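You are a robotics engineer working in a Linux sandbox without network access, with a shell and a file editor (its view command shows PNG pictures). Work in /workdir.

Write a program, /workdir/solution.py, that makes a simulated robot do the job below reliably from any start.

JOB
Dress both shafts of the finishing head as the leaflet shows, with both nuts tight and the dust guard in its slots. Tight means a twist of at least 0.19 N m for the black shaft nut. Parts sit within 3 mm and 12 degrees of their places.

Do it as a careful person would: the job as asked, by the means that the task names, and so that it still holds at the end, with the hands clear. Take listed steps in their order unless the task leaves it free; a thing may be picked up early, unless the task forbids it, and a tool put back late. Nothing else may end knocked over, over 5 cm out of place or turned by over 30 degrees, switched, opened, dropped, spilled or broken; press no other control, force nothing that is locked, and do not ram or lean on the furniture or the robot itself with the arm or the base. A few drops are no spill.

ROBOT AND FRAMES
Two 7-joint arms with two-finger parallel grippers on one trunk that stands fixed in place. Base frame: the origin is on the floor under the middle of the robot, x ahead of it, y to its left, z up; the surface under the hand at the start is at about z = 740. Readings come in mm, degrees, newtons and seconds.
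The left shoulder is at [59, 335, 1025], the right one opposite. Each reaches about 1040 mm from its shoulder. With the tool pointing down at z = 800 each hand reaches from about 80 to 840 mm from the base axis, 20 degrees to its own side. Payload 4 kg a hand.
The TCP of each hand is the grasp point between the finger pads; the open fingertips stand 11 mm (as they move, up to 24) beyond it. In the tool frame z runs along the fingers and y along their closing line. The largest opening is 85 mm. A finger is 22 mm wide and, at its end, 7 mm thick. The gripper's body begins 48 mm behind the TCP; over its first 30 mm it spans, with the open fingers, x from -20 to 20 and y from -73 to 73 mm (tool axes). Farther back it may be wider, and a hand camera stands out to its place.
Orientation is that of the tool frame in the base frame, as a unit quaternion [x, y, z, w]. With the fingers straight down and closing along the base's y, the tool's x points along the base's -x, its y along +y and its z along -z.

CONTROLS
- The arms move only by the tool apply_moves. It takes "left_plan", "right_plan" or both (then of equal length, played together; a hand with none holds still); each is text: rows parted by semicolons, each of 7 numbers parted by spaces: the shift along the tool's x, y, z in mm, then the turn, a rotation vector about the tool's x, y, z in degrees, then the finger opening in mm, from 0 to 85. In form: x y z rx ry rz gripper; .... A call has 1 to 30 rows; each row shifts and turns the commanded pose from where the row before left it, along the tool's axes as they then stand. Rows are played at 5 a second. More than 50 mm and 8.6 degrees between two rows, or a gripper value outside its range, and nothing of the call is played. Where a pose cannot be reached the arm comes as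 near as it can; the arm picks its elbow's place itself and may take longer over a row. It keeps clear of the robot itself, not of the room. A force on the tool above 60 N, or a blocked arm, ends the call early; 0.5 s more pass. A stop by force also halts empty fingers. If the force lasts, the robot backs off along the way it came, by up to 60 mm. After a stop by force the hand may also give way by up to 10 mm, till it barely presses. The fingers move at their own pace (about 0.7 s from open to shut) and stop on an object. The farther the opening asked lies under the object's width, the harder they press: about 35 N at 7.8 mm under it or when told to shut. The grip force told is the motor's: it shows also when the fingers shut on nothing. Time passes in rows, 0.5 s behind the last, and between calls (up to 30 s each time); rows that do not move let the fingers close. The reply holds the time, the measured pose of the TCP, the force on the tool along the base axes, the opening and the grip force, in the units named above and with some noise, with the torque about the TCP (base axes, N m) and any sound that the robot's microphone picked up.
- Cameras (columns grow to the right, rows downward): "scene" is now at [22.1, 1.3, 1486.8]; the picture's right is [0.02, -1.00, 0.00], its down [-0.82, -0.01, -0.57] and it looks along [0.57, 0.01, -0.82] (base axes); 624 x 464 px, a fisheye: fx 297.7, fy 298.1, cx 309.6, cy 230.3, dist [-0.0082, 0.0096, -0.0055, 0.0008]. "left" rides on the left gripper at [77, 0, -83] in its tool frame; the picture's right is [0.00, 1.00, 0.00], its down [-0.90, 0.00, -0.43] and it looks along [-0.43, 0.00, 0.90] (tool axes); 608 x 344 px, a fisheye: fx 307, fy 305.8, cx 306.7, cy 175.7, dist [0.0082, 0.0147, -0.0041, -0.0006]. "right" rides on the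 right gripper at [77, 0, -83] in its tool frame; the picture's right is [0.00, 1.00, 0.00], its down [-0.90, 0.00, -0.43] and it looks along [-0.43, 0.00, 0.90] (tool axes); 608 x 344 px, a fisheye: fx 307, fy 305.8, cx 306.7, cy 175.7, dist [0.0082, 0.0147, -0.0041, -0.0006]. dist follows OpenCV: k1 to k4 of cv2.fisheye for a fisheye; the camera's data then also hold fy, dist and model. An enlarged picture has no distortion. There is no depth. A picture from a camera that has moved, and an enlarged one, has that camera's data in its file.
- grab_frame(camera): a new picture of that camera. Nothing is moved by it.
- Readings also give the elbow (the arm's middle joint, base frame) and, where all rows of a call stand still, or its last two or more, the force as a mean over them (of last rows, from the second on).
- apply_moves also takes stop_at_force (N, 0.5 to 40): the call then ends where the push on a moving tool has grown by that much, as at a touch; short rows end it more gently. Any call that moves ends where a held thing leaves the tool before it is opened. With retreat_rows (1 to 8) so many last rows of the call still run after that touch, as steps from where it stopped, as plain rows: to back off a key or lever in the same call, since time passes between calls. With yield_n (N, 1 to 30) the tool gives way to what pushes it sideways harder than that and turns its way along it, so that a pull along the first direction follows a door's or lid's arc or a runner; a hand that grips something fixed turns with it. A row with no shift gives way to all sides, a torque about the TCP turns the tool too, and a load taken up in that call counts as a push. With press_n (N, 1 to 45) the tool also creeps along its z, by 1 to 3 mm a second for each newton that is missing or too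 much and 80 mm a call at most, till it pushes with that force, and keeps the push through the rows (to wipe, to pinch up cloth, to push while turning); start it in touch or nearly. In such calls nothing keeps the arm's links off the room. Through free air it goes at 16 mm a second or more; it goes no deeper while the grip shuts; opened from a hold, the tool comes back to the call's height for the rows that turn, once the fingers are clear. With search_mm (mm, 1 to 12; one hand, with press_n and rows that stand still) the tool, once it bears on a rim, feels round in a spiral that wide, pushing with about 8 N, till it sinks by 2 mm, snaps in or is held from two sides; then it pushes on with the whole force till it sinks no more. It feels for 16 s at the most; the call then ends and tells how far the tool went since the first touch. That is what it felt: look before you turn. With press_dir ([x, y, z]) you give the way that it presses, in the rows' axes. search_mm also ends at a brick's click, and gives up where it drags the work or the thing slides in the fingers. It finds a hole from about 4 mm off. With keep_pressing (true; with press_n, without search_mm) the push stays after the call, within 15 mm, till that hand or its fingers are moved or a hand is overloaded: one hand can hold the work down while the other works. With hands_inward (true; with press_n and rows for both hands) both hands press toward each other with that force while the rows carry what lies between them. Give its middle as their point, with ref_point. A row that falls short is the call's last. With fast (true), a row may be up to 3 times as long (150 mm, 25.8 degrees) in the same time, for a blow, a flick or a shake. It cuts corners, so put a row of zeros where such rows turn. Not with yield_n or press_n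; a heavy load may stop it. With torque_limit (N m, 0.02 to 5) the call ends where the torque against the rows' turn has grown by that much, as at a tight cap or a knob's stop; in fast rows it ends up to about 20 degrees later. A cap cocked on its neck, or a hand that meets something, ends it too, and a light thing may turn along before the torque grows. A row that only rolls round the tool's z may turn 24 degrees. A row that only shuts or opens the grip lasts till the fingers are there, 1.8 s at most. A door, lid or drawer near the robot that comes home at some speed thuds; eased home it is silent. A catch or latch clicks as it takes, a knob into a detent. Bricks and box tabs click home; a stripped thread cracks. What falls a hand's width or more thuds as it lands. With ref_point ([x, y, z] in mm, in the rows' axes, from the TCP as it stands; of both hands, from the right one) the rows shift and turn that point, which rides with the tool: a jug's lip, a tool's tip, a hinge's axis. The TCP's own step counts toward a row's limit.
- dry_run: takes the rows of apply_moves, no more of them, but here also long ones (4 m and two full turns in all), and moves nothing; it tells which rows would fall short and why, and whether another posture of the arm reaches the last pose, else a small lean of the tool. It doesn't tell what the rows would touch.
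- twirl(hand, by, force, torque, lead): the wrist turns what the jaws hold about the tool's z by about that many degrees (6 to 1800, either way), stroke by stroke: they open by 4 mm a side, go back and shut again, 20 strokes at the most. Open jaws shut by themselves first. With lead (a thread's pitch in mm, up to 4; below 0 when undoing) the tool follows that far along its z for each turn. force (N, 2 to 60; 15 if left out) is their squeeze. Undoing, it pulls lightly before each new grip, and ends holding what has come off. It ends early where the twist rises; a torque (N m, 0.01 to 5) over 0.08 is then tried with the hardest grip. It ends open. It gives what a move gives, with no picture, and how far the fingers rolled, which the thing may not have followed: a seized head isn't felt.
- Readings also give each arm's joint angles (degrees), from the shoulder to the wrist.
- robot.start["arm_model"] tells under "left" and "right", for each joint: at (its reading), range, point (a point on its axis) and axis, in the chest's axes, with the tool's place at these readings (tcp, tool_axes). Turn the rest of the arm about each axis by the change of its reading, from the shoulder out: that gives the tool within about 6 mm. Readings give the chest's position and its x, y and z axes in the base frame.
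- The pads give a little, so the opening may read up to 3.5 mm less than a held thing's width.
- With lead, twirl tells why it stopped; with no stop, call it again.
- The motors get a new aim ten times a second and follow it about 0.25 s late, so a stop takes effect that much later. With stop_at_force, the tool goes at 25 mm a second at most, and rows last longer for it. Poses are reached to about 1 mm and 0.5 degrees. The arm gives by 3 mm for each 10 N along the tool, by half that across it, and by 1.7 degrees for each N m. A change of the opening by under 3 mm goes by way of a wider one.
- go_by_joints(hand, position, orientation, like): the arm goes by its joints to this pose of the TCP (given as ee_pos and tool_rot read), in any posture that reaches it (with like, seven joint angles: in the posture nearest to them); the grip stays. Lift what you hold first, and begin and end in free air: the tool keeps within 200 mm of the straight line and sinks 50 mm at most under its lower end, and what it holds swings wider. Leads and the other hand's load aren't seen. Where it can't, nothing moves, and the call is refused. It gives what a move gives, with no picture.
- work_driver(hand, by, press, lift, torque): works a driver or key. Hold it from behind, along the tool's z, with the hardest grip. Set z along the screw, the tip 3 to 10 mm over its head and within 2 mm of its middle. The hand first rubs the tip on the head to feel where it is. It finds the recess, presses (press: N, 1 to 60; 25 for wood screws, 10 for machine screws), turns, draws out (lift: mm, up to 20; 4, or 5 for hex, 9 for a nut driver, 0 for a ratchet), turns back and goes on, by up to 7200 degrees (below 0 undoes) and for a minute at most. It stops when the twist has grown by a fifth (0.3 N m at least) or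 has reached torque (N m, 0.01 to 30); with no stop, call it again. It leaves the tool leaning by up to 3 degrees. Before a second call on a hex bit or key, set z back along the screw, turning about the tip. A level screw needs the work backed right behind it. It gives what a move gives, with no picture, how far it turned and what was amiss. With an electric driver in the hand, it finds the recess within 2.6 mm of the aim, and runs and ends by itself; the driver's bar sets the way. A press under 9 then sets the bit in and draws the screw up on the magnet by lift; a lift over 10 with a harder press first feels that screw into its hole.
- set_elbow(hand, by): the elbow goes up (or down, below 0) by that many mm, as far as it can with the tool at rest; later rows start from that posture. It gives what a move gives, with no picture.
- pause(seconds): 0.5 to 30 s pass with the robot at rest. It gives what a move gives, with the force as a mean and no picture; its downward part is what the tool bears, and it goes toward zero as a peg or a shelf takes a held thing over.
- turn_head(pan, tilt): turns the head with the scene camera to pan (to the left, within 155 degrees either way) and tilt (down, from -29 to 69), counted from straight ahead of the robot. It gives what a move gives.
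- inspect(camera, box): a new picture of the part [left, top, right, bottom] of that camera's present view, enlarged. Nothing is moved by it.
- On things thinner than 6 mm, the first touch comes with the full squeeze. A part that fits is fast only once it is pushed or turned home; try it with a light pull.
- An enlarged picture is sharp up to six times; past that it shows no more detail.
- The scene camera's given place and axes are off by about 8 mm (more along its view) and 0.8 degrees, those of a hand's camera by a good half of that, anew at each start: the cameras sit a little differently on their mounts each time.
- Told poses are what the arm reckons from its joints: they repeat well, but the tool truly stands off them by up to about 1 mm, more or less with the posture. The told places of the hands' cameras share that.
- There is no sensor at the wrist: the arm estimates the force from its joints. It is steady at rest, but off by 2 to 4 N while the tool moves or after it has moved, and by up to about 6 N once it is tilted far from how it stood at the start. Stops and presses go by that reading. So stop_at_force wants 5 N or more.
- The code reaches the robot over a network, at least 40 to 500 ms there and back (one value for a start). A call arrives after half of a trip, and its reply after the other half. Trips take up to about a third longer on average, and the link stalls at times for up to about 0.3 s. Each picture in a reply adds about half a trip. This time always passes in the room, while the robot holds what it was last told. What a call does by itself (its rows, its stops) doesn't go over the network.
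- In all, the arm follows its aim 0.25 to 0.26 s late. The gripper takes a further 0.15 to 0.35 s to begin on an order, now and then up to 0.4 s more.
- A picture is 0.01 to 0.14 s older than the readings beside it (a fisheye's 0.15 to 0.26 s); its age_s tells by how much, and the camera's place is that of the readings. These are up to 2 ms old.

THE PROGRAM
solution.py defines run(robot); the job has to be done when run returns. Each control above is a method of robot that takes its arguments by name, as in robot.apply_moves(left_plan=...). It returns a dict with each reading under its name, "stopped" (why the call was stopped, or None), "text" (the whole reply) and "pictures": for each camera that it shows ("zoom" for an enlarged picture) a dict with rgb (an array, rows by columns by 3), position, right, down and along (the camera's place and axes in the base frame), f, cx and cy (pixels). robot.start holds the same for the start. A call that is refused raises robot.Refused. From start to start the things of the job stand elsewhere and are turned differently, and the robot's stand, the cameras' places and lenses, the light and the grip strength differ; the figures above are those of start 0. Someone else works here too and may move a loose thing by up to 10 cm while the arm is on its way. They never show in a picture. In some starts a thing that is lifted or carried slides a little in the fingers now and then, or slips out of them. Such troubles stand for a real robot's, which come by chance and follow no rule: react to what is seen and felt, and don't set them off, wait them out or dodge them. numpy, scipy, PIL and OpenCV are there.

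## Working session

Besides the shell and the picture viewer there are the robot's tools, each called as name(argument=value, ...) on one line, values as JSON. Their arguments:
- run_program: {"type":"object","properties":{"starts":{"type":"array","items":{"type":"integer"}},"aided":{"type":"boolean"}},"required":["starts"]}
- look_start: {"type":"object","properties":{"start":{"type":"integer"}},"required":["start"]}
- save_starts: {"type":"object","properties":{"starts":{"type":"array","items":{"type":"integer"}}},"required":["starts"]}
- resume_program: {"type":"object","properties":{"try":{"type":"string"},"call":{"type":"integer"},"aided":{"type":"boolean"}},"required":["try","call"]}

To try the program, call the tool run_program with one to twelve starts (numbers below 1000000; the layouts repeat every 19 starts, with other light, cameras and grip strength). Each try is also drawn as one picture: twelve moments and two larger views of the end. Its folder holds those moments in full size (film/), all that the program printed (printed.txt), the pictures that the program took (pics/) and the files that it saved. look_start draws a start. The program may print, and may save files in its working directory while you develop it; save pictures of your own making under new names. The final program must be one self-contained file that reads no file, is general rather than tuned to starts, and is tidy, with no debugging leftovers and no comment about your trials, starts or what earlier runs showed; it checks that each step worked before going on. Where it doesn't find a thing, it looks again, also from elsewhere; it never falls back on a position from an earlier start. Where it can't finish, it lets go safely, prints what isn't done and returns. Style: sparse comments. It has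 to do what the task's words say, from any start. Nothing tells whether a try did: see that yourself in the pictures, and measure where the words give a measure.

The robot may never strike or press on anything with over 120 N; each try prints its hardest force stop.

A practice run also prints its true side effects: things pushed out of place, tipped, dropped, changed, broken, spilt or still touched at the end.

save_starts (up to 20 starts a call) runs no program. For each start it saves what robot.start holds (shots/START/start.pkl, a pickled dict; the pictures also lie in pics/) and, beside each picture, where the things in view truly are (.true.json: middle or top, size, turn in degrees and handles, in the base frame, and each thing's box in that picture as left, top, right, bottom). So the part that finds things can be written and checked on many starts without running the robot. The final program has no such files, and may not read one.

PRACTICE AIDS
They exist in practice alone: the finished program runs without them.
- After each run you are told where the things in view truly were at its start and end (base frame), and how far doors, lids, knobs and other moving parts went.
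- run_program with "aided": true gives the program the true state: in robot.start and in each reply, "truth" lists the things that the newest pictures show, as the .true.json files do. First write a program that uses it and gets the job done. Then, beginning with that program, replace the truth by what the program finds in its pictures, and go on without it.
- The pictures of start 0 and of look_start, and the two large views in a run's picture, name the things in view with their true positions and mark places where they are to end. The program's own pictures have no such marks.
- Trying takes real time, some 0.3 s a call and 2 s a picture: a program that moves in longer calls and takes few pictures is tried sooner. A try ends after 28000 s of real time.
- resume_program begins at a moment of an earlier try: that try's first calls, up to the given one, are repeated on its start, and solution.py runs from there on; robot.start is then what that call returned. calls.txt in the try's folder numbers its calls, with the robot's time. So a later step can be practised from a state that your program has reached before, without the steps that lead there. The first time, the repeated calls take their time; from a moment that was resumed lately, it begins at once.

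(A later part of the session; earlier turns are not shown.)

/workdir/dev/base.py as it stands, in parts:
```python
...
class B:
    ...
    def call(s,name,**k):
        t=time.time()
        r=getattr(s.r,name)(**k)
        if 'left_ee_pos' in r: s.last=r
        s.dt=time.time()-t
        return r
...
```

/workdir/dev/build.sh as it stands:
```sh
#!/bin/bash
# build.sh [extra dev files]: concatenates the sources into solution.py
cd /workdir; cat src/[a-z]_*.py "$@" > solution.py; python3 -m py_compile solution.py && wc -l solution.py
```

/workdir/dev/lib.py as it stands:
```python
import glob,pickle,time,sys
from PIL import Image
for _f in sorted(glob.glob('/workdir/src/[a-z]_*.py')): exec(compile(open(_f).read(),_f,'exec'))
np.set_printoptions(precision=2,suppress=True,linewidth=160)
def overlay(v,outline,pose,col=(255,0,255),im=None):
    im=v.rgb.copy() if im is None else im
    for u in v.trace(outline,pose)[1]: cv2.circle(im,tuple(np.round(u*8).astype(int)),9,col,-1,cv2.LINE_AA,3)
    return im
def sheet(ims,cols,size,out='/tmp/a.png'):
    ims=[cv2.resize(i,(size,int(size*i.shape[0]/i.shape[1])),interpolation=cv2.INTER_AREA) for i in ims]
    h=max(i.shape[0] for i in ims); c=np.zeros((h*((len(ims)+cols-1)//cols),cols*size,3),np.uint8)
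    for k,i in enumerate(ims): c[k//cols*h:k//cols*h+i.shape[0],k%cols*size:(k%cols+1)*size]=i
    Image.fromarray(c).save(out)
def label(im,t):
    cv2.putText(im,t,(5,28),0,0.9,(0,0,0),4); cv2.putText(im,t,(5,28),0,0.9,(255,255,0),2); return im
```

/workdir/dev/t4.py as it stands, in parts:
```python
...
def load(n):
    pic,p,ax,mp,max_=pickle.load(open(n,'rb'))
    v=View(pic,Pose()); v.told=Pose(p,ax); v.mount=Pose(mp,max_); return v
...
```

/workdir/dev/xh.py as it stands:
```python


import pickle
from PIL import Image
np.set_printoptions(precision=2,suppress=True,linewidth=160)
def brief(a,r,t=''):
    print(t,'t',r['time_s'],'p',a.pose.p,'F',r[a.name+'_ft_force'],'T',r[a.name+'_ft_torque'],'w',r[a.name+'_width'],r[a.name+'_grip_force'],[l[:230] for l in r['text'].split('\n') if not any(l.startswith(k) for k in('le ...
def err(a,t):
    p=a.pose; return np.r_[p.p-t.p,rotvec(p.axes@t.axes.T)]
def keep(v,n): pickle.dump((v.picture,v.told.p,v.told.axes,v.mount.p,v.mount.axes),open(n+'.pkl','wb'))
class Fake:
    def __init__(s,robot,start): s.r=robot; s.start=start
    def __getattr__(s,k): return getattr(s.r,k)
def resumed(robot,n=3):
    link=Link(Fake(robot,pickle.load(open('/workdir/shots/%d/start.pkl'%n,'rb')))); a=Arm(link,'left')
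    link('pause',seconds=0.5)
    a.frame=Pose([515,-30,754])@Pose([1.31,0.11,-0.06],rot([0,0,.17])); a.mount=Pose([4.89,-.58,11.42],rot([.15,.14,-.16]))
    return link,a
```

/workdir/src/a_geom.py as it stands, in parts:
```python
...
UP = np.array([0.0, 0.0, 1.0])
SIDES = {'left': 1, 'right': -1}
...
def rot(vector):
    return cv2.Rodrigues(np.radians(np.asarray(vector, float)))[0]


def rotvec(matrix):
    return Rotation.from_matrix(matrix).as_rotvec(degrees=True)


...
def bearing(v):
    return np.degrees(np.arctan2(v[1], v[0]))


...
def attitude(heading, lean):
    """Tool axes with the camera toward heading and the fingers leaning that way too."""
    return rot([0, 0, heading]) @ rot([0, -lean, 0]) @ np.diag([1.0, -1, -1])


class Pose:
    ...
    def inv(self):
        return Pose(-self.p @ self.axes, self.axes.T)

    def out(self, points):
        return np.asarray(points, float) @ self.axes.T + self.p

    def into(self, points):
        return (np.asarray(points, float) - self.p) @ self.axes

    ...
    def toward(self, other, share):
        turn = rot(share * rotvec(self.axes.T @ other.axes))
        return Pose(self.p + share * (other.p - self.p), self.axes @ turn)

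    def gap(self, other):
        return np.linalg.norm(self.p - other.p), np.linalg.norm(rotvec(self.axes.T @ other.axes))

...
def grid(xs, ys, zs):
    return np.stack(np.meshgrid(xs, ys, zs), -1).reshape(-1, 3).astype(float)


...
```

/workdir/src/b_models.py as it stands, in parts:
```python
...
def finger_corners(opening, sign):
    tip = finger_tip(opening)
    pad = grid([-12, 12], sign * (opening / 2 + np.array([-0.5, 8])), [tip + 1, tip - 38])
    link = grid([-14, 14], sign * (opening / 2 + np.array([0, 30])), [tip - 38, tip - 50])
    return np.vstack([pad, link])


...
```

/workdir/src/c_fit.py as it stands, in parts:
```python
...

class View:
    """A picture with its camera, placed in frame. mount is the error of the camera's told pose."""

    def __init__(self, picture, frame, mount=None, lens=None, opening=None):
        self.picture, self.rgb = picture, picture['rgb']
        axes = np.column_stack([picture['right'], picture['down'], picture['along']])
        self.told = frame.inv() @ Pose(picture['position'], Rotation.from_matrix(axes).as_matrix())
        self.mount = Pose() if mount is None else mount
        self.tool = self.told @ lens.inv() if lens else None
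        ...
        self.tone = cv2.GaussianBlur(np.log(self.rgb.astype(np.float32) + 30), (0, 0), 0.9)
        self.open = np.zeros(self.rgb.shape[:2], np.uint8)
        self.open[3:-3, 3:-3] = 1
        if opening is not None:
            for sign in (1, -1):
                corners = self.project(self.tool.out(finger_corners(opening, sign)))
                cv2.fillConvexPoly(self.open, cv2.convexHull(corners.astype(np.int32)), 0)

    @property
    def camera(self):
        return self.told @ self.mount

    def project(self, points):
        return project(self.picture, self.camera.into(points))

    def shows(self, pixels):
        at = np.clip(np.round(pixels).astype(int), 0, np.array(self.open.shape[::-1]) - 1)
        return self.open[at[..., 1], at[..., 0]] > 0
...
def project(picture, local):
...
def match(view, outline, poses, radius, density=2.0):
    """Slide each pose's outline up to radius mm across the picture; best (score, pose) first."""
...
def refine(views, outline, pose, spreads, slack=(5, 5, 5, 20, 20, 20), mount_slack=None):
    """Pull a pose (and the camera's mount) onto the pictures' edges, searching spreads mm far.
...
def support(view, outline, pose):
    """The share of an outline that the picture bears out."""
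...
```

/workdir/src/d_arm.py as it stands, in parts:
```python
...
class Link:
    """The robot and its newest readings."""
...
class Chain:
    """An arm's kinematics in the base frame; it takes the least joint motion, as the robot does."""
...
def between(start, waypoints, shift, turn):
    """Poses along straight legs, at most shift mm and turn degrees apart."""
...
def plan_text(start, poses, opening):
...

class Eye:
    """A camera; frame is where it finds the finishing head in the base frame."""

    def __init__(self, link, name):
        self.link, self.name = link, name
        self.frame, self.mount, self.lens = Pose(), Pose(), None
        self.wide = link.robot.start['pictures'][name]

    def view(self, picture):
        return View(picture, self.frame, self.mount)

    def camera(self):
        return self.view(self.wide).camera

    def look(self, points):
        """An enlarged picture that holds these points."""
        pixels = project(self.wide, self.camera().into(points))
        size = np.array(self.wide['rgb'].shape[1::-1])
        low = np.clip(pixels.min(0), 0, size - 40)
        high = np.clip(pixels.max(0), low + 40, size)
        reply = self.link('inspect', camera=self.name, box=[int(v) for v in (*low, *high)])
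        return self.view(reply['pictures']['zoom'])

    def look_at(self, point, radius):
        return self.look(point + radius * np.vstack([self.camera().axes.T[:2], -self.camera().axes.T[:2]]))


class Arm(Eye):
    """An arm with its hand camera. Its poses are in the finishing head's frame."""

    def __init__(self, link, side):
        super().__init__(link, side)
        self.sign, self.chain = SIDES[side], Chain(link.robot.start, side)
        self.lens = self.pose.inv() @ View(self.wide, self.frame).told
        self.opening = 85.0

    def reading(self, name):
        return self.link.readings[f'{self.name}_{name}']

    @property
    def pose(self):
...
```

View /tmp/a.png

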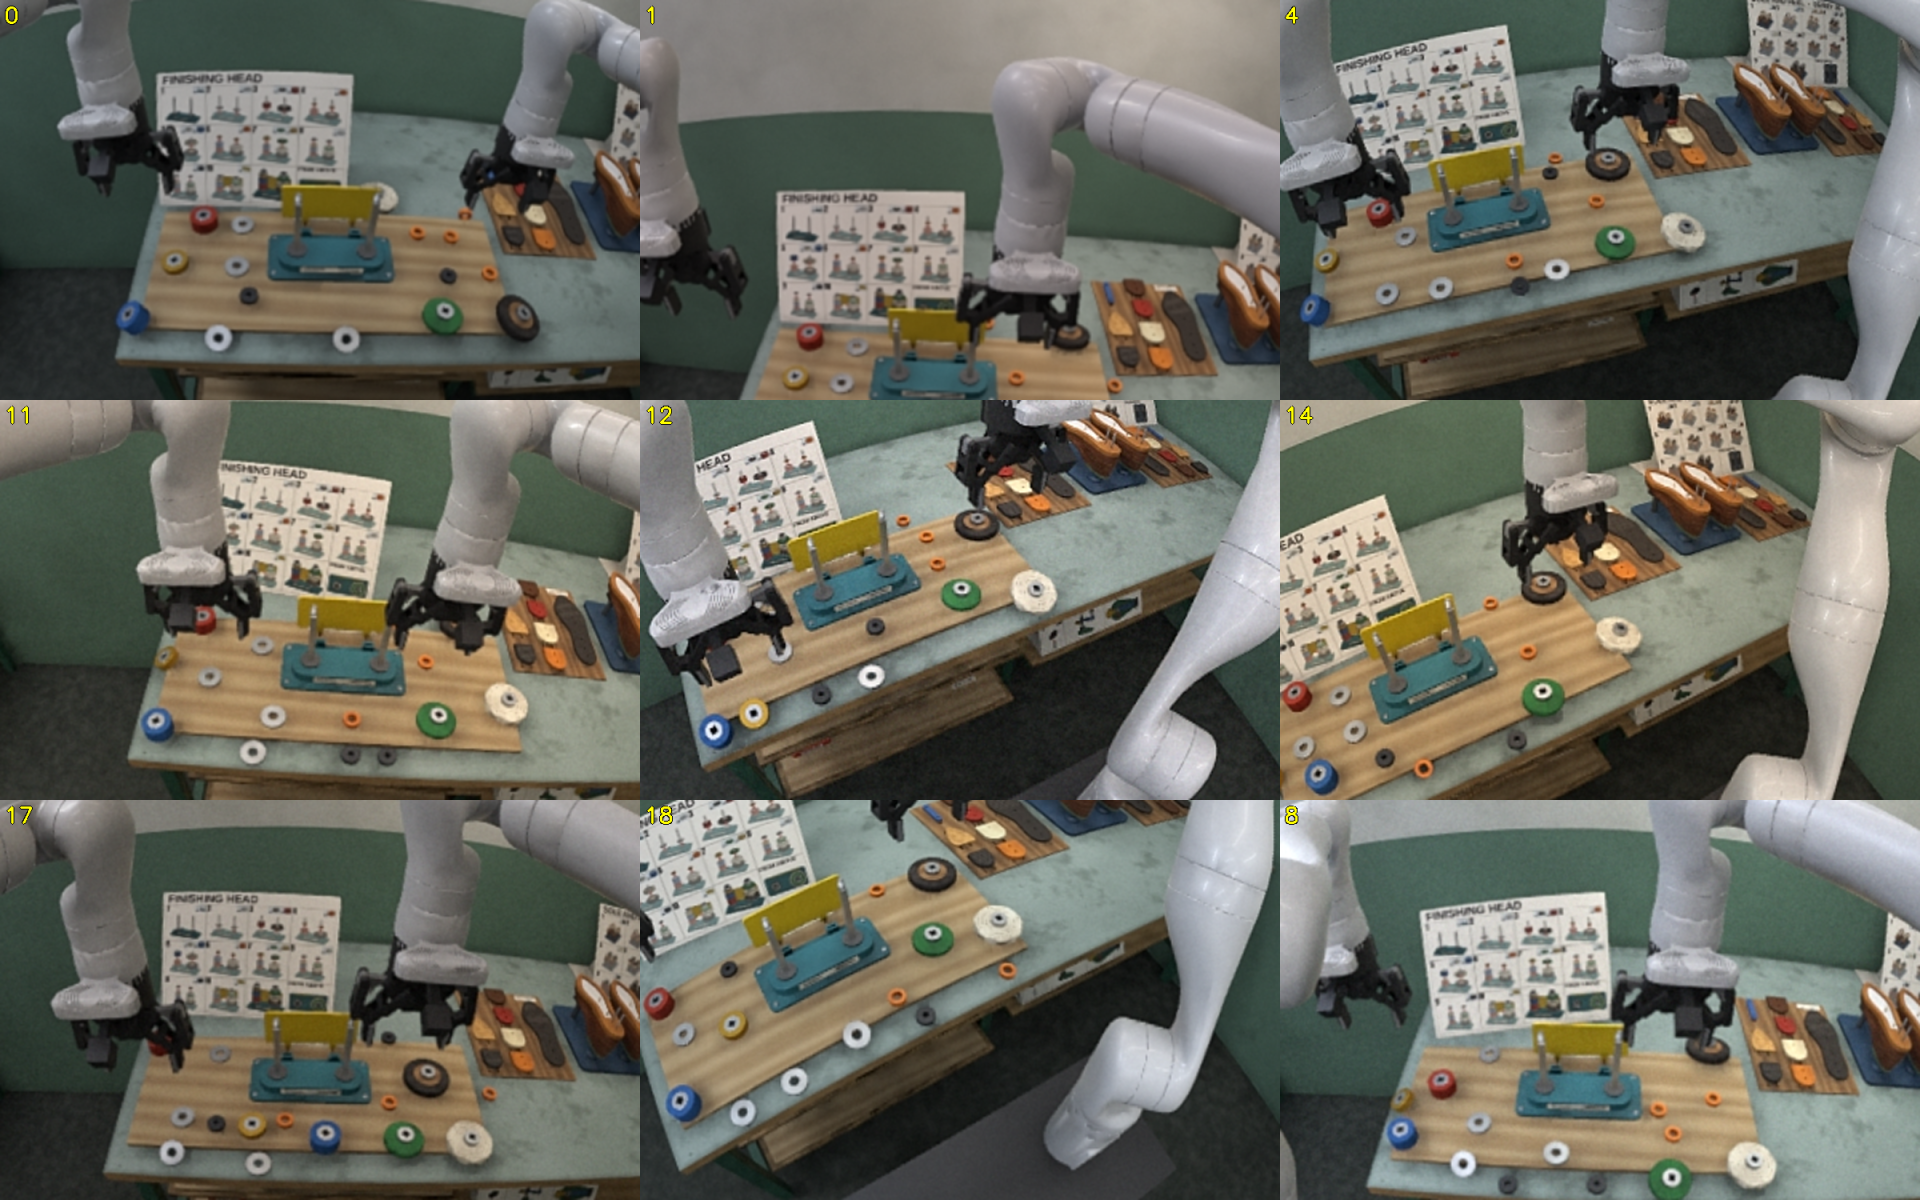

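```bash
cd /workdir; python3 - <<'E'
s=open('src/c_fit.py').read()
old=s[s.index('class View:'):s.index('    @property\n    def camera')]
new='''def told_pose(picture):
    axes = np.column_stack([picture['right'], picture['down'], picture['along']])
    return Pose(picture['position'], Rotation.from_matrix(axes).as_matrix())


class View:
    """A picture with its camera's told pose and that pose's error, mount; hidden lists what is in the way."""

    def __init__(self, picture, told, mount, hidden=()):
        self.picture, self.rgb, self.f = picture, picture['rgb'], picture['f']
        self.told, self.mount = told, mount
        self.tone = cv2.GaussianBlur(np.log(self.rgb.astype(np.float32) + 30), (0, 0), 0.9)
        self.open = np.zeros(self.rgb.shape[:2], np.uint8)
        self.open[3:-3, 3:-3] = 1
        for corners in hidden:
            self.paint(self.open, corners, 0)

    def paint(self, mask, corners, value):
        pixels = np.clip(self.project(corners), -9000, 9000)
        cv2.fillConvexPoly(mask, cv2.convexHull(np.round(pixels).astype(np.int32)), value)

'''
s=s.replace(old,new); open('src/c_fit.py','w').write(s)
s=open('src/d_arm.py').read()
s=s[:s.index('class Eye:')]+'''class Eye:
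    """A camera; frame is where it finds the finishing head in the base frame."""

    def __init__(self, link, name):
        self.link, self.name = link, name
        self.frame, self.mount = Pose(), Pose()
        self.wide = link.robot.start['pictures'][name]

    def view(self, picture):
        return View(picture, self.frame.inv() @ told_pose(picture), self.mount)

    def camera(self):
        return self.frame.inv() @ told_pose(self.wide) @ self.mount

    def glance(self):
        self.wide = self.link('grab_frame', camera=self.name)['pictures'][self.name]
        return self.view(self.wide)

    def look(self, points):
        """An enlarged picture that holds these points."""
        pixels = project(self.wide, self.camera().into(points))
        size = np.array(self.wide['rgb'].shape[1::-1])
        low = np.clip(pixels.min(0), 0, size - 40)
        high = np.clip(pixels.max(0), low + 40, size)
        reply = self.link('inspect', camera=self.name, box=[int(v) for v in (*low, *high)])
        return self.view(reply['pictures']['zoom'])

    def look_at(self, point, radius):
        return self.look(point + radius * np.vstack([self.camera().axes.T[:2], -self.camera().axes.T[:2]]))


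READING_NOISE = np.diag([0.4, 0.4, 0.4, 0.15, 0.15, 0.15]) ** 2


class Arm(Eye):
    """An arm with its hand camera. Its poses are in the finishing head's frame."""

    def __init__(self, link, side):
        super().__init__(link, side)
        self.sign, self.chain = SIDES[side], Chain(link.robot.start, side)
        self.lens = self.measured.inv() @ told_pose(self.wide)
        self.opening = 85.0
        self.anchor()

    def reading(self, name):
        return self.link.readings[f'{self.name}_{name}']

    @property
    def measured(self):
        return Pose(self.reading('ee_pos'), Rotation.from_quat(self.reading('tool_rot')).as_matrix())

    @property
    def pose(self):
        return self.frame.inv() @ self.measured

    @property
    def aim(self):
        return self.frame.inv() @ self.commanded

    @property
    def joints(self):
        return np.array(self.reading('joint angles'))

    @property
    def shoulder(self):
        return self.frame.into(self.chain.shoulder)

    def view(self, picture):
        tool = self.frame.inv() @ Pose(self.measured.p, told_pose(picture).axes @ self.lens.axes.T)
        fingers = [tool.out(finger_corners(self.reading('width'), sign)) for sign in (1, -1)]
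        return View(picture, tool @ self.lens, self.mount, fingers)

    def camera(self):
        return self.pose @ self.lens @ self.mount

    def follow(self, joints, start, waypoints):
        return self.chain.follow(joints, [self.frame @ pose for pose in between(start, waypoints, 60, 12)])

    def anchor(self):
        self.commanded, self.doubt = self.measured, READING_NOISE

    def rest(self):
        """Let the arm settle in free air and weigh its reading against the reckoned command."""
        self.link('pause', seconds=0.5)
        old, seen = self.commanded, self.measured
        far, wide = old.gap(seen)
        if far > 4 or wide > 1.5:
            return self.anchor()
        gain = self.doubt @ np.linalg.inv(self.doubt + READING_NOISE)
        step = gain @ np.r_[seen.p - old.p, rotvec(seen.axes @ old.axes.T)]
        self.commanded = Pose(old.p + step[:3], rot(step[3:]) @ old.axes)
        self.doubt = self.doubt - gain @ self.doubt + 0.1 * READING_NOISE

    def advance(self, commanded):
        lever = np.eye(6)
        lever[:3, 3:] = np.radians(np.cross(np.eye(3), commanded.p - self.commanded.p)).T
        self.commanded, self.doubt = commanded, lever @ self.doubt @ lever.T

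    def play(self, poses, **options):
        """Play rows through these poses; the reply of the last call."""
        poses = [self.frame @ pose for pose in poses]
        for rows in (poses[k:k + 30] for k in range(0, len(poses), 30)):
            plan = plan_text(self.commanded, rows, self.opening)
            reply = self.link('apply_moves', **{f'{self.name}_plan': plan}, **options)
            if "on the row's line" in (reply['stopped'] or ''):
                line = between(self.commanded, rows, 0.3, 1)
                self.advance(min(line, key=lambda pose: np.linalg.norm(pose.p - self.measured.p)))
            elif reply['stopped'] or 'out of reach' in reply['text'] or {'press_n', 'yield_n'} & set(options):
                self.anchor()
            else:
                self.advance(rows[-1])
            if reply['stopped']:
                break
        return reply

    def glide(self, *waypoints, speed=1.0):
        """Move along straight legs, easing in and out of each."""
        start, poses = self.aim, []
        for end in waypoints:
            far, wide = start.gap(end)
            length = max(far / 48, wide / 8.3) / speed
            count = int(np.ceil(length)) + (2 if length > 1 else 1 if length > 0.1 else 0) or 1
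            pace = np.minimum(np.minimum(np.arange(count) + 0.5, count - np.arange(count) - 0.5) / 2, 1)
            poses += [start.toward(end, share) for share in np.cumsum(pace) / pace.sum()]
            start = end
        return self.play(poses)

    def feel(self, target, force):
        """Go slowly to target; whether something stopped the hand on the way."""
        return bool(self.play(between(self.aim, [target], 5, 3), stop_at_force=force)['stopped'])

    def grip(self, opening):
        self.opening = float(np.clip(opening, 0, 85))
        return self.play([self.aim])
'''
open('src/d_arm.py','w').write(s)
E
cat > dev/x3.py <<'E'
def pack(v): return (v.picture,v.told.p,v.told.axes,v.mount.p,v.mount.axes,v.open)
def run(robot):
    link=Link(robot); arms={s:Arm(link,s) for s in SIDES}; eye=Eye(link,'scene')
    g=[t for t in robot.start['truth'] if 'guard' in t['name']][0]['centre']
    F=Pose([g[0]-107,g[1],754]); D={'frame':F.p}
    for a in arms.values():
        park=Pose([300,a.sign*580,1040],attitude(a.sign*35,20))
        for hd in(90,-90):
            w=[Pose([430,a.sign*450,1060],attitude(hd,0)),park]
            j=a.follow(a.joints,a.aim,w)
            if j is not None and abs(j[6])<100: break
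        else: print('no way',a.joints)
        r=a.glide(*w); a.rest(); print(a.name,hd,err(a,park),a.joints,a.reading('elbow'))
    link('turn_head',pan=bearing(F.p),tilt=np.degrees(np.arctan2(1487-754,np.hypot(*F.p[:2])-20)))
    eye.frame=F; D['wide']=pack(eye.glance())
    D['truth']=link.robot.inspect(camera='scene',box=[0,0,620,460])['truth']
    D['scene']=[pack(eye.look(grid([-220,230],[y-190,y+190],[-14]))) for y in(230,0,-230)]
    D['leaf']=pack(eye.look(grid([170,330],[-150,400],[-14,300])))
    for a in arms.values():
        a.frame=F; s=a.sign; park=a.aim; vs=[]; out=bearing(-a.shoulder)
        for k,(hd,lean,off) in enumerate(((out+25*s,40,(-20,30*s,330)),(out,20,(-90,70*s,350)),(out-40*s,40,(0,0,330)),(out-75*s,30,(-30,40*s,340)),(out,55,(-70,0,310)))):
            R=attitude(hd,lean); t=Pose(np.array(off)-R@a.lens.p,R)
            if a.follow(a.joints,a.aim,[t]) is None: print('skip',k); continue
            r=a.glide(t); a.rest()
            if np.linalg.norm(err(a,t))>2: print(k,err(a,t),a.joints,r['text'][-200:])
            vs.append(a.look(grid([-25,70],[-95,95],[30]).tolist()+grid([-12,12],[-80,80],[190]).tolist()))
        f=match(vs[0],head_outline,[Pose(axes=rot([0,0,x])) for x in(-2,0,2)],30,1.0)
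        head=refine(vs,head_outline,f[0][1],(6,6,5,5,4,4,3,3,2,2,1.5,1,.7,.5,.4,.3),(20,20,10,.01,.01,5),(8,8,8,.6,.6,.6))
        print(a.name,head.p,rotvec(head.axes)[2].round(2),vs[0].mount.p,rotvec(vs[0].mount.axes),[round(support(v,head_outline,head),2) for v in vs])
        D[a.name+'_cal']=[pack(v) for v in vs]; D[a.name+'_head']=(head.p,head.axes)
        a.frame=a.frame@head; a.mount=vs[0].mount; D[a.name]=[]
        for x,y in((150,110*s),(60,290*s),(-100,260*s),(-120,60*s)):
            for lean in(30,45,60,15,0):
                R=attitude(bearing(np.array([x,y,0])-a.shoulder),lean); t=Pose(np.array([x,y,350])-R@[0,0,0]-350*UP,R)
                back=R@a.lens.axes[:,2]; t=Pose(np.array([x,y,0])-back*350/-back[2]*0.7+UP*105-R@a.lens.p,R)
                if a.follow(a.joints,a.aim,[t]) is not None: break
            else: print('no view',x,y); continue
            a.glide(t); a.rest(); D[a.name].append(pack(a.look_at(np.array([x,y,0]),150)))
        a.glide(Pose(a.frame.into([300,s*580,1040]),attitude(s*35,20))); print(a.joints,a.reading('elbow'))
    pickle.dump(D,open('survey.pkl','wb'))
E
python3 - <<'E'
s=open('/workdir/dev/xh.py').read()
open('/workdir/dev/xh.py','w').write(s)
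E
dev/build.sh dev/xh.py dev/x3.py
```

```text
762 solution.py
```

run_program(starts=[4,5], aided=true)

```text
start 4: the program ran to its end; ended at 99 s after 69 calls; force stops 0; side effects: none; picture: runs/014_start4/film.png
truly, at the start (base frame, mm): steel flange middle [509.0, -138.0, 758.0], turned 76.0 degrees; red scouring drum middle [749.0, 197.0, 770.0], turned 3.0 degrees; orange spacer middle [549.0, -64.0, 760.0], turned -172.0 degrees; blue scouring drum middle [538.0, 344.0, 766.0], turned -135.0 degrees; orange spacer middle [660.0, -262.0, 760.0], turned 141.0 degrees; brass edge burnisher middle [657.0, 323.0, 763.0], turned -6.0 degrees; steel flange middle [540.0, 191.0, 758.0], turned 47.0 degrees; steel flange middle [674.0, 145.0, 758.0], turned 163.0 degrees; black bristle wheel middle [765.0, -321.0, 770.0], turned 154.0 degrees; orange spacer middle [831.0, -214.0, 746.0], turned -90.0 degrees; white cloth mop middle [540.0, -414.0, 764.0], turned 40.0 degrees; orange spacer middle [829.0, -123.0, 746.0], turned -42.0 degrees; green felt wheel middle [543.0, -265.0, 768.0], turned 116.0 degrees; steel flange middle [524.0, 84.0, 758.0], turned 120.0 degrees; yellow dust guard middle [772.0, -30.0, 806.0], turned -90.0 degrees; black shaft nut middle [495.0, -63.0, 755.0], turned -168.0 degrees
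truly, at the end (base frame, mm): steel flange middle [509.0, -138.0, 758.0], turned 76.0 degrees; red scouring drum middle [749.0, 197.0, 770.0], turned 3.0 degrees; orange spacer middle [549.0, -64.0, 760.0], turned -172.0 degrees; blue scouring drum middle [538.0, 344.0, 766.0], turned -135.0 degrees; orange spacer middle [660.0, -262.0, 760.0], turned 141.0 degrees; brass edge burnisher middle [657.0, 323.0, 763.0], turned -6.0 degrees; steel flange middle [540.0, 191.0, 758.0], turned 47.0 degrees; steel flange middle [674.0, 145.0, 758.0], turned 163.0 degrees; black bristle wheel middle [765.0, -321.0, 770.0], turned 154.0 degrees; orange spacer middle [831.0, -214.0, 746.0], turned -90.0 degrees; white cloth mop middle [540.0, -414.0, 764.0], turned 40.0 degrees; orange spacer middle [829.0, -123.0, 746.0], turned -42.0 degrees; green felt wheel middle [543.0, -265.0, 768.0], turned 116.0 degrees; steel flange middle [524.0, 84.0, 758.0], turned 120.0 degrees; yellow dust guard middle [772.0, -30.0, 806.0], turned -90.0 degrees; black shaft nut middle [495.0, -63.0, 755.0], turned -168.0 degrees
left -90 [-0.1   0.    0.1   0.12 -0.13  0.11] [-39.4  -7.4  10.4 118.2  -4.9  49.7  17.3] [15.0, 300.1, 1442.2]
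right 90 [ 0.   -0.6  -0.3  -0.07  0.09 -0.01] [-84.2  -7.  -28.5 116.9 -13.   51.   26.8] [48.2, -276.1, 1442.2]
left [-0.77 -0.12 -0.37] -0.01 [-0.72  1.62  0.08] [ 0.01 -0.56  0.62] [0.84, 0.87, 0.82, 0.83, 0.79]
[-15.2  -9.2  31.  118.5   0.9  49.7  11.3] [-2.9, 319.0, 1440.9]
right [ 0.04  0.29 -0.22] -0.0 [-5.11  2.13 -3.17] [-0.09  0.07  0.18] [0.8, 0.86, 0.86, 0.86, 0.85]
[-80.8  -6.9 -25.5 116.9 -12.5  51.2  26.3] [46.1, -277.8, 1442.1]

start 5: the program ran to its end; ended at 91 s after 66 calls; force stops 0; side effects: none; picture: runs/014_start5/film.png
truly, at the start (base frame, mm): steel flange middle [355.0, 40.0, 758.0], turned -90.0 degrees; red scouring drum middle [554.0, 256.0, 770.0], turned -97.0 degrees; orange spacer middle [471.0, -349.0, 760.0], turned 156.0 degrees; blue scouring drum middle [329.0, 232.0, 770.0], turned -42.0 degrees; orange spacer middle [382.0, -133.0, 760.0], turned -165.0 degrees; brass edge burnisher middle [457.0, 286.0, 761.0], turned 79.0 degrees; steel flange middle [295.0, 128.0, 754.0], turned -106.0 degrees; steel flange middle [350.0, -33.0, 758.0], turned 115.0 degrees; black bristle wheel middle [594.0, -354.0, 770.0], turned 175.0 degrees; orange spacer middle [291.0, -127.0, 753.0], turned -151.0 degrees; white cloth mop middle [339.0, -436.0, 769.0], turned 162.0 degrees; orange spacer middle [454.0, -470.0, 746.0], turned -75.0 degrees; green felt wheel middle [312.0, -295.0, 768.0], turned -87.0 degrees; steel flange middle [528.0, 144.0, 758.0], turned 76.0 degrees; yellow dust guard middle [572.0, -80.0, 806.0], turned -90.0 degrees; black shaft nut middle [277.0, -18.0, 748.0], turned 155.0 degrees
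truly, at the end (base frame, mm): steel flange middle [355.0, 40.0, 758.0], turned -90.0 degrees; red scouring drum middle [554.0, 256.0, 770.0], turned -97.0 degrees; orange spacer middle [471.0, -349.0, 760.0], turned 156.0 degrees; blue scouring drum middle [329.0, 232.0, 770.0], turned -42.0 degrees; orange spacer middle [382.0, -133.0, 760.0], turned -165.0 degrees; brass edge burnisher middle [457.0, 286.0, 761.0], turned 79.0 degrees; steel flange middle [295.0, 128.0, 754.0], turned -106.0 degrees; steel flange middle [350.0, -33.0, 758.0], turned 115.0 degrees; black bristle wheel middle [594.0, -354.0, 770.0], turned 175.0 degrees; orange spacer middle [291.0, -127.0, 753.0], turned -151.0 degrees; white cloth mop middle [339.0, -436.0, 769.0], turned 162.0 degrees; orange spacer middle [454.0, -470.0, 746.0], turned -75.0 degrees; green felt wheel middle [312.0, -295.0, 768.0], turned -87.0 degrees; steel flange middle [528.0, 144.0, 758.0], turned 76.0 degrees; yellow dust guard middle [572.0, -80.0, 806.0], turned -90.0 degrees; black shaft nut middle [277.0, -18.0, 748.0], turned 155.0 degrees
left -90 [-0.2  -0.4  -0.3   0.08 -0.26 -0.13] [-56.5  -6.9  -4.3 117.8  -8.5  50.   21.6] [27.1, 290.0, 1441.9]
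right 90 [ 0.4   0.    0.8  -0.05  0.22  0.12] [-52.9  -6.8  -1.6 117.4  -7.2  50.4  20.1] [26.0, -292.9, 1443.2]
left [ 0.23 -0.1   0.75] -0.09 [ 1.82 -2.68 -2.3 ] [-0.15  0.11  0.01] [0.84, 0.87, 0.89, 0.83, 0.51]
[-130.7   32.5 -114.1  116.1   40.    62.5  -30.8] [-95.1, 487.9, 1383.0]
skip 4
right [-0.04 -0.22 -0.66] -0.0 [ 4.18  0.75 -2.06] [-0.41  0.12 -0.01] [0.87, 0.89, 0.82, 0.86]
[-11.3  -9.6  34.4 118.5   1.8  49.8  10.4] [-5.9, -322.9, 1439.8]
```

```bash
cd /workdir; ls -la --time-style=full-iso runs/01[45]*/pics | grep png | awk '{print $7,$9}' | sed -n '1p;5p;20p;27p;31p;45p'
```

```text
00:00:00.000000000 000_left.png
00:00:00.000000000 011_zoom.png
00:00:00.000000000 056_zoom.png
00:00:00.000000000 081_zoom.png
00:00:00.000000000 010_scene.png
00:00:00.000000000 047_zoom.png
```

```bash
cd /workdir; cat >> dev/lib.py <<'E'
def unpack(t):
    v=View(t[0],Pose(t[1],t[2]),Pose(t[3],t[4])); v.open=t[5]; return v
def dataset(s):
    D=pickle.load(open(sorted(glob.glob('/workdir/runs/*_start%d/survey.pkl'%s))[-1],'rb'))
    for k in('wide','leaf'): D[k]=unpack(D[k])
    for k in('scene','left','right','left_cal','right_cal'): D[k]=[unpack(t) for t in D[k]]
    return D
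E
python3 - <<'E'
exec(open('/workdir/dev/lib.py').read())
D=dataset(4)
sheet([v.rgb for v in D['scene']+[D['leaf']]+D['left']+D['right']],4,480)
E
```

```text
(no output)
```

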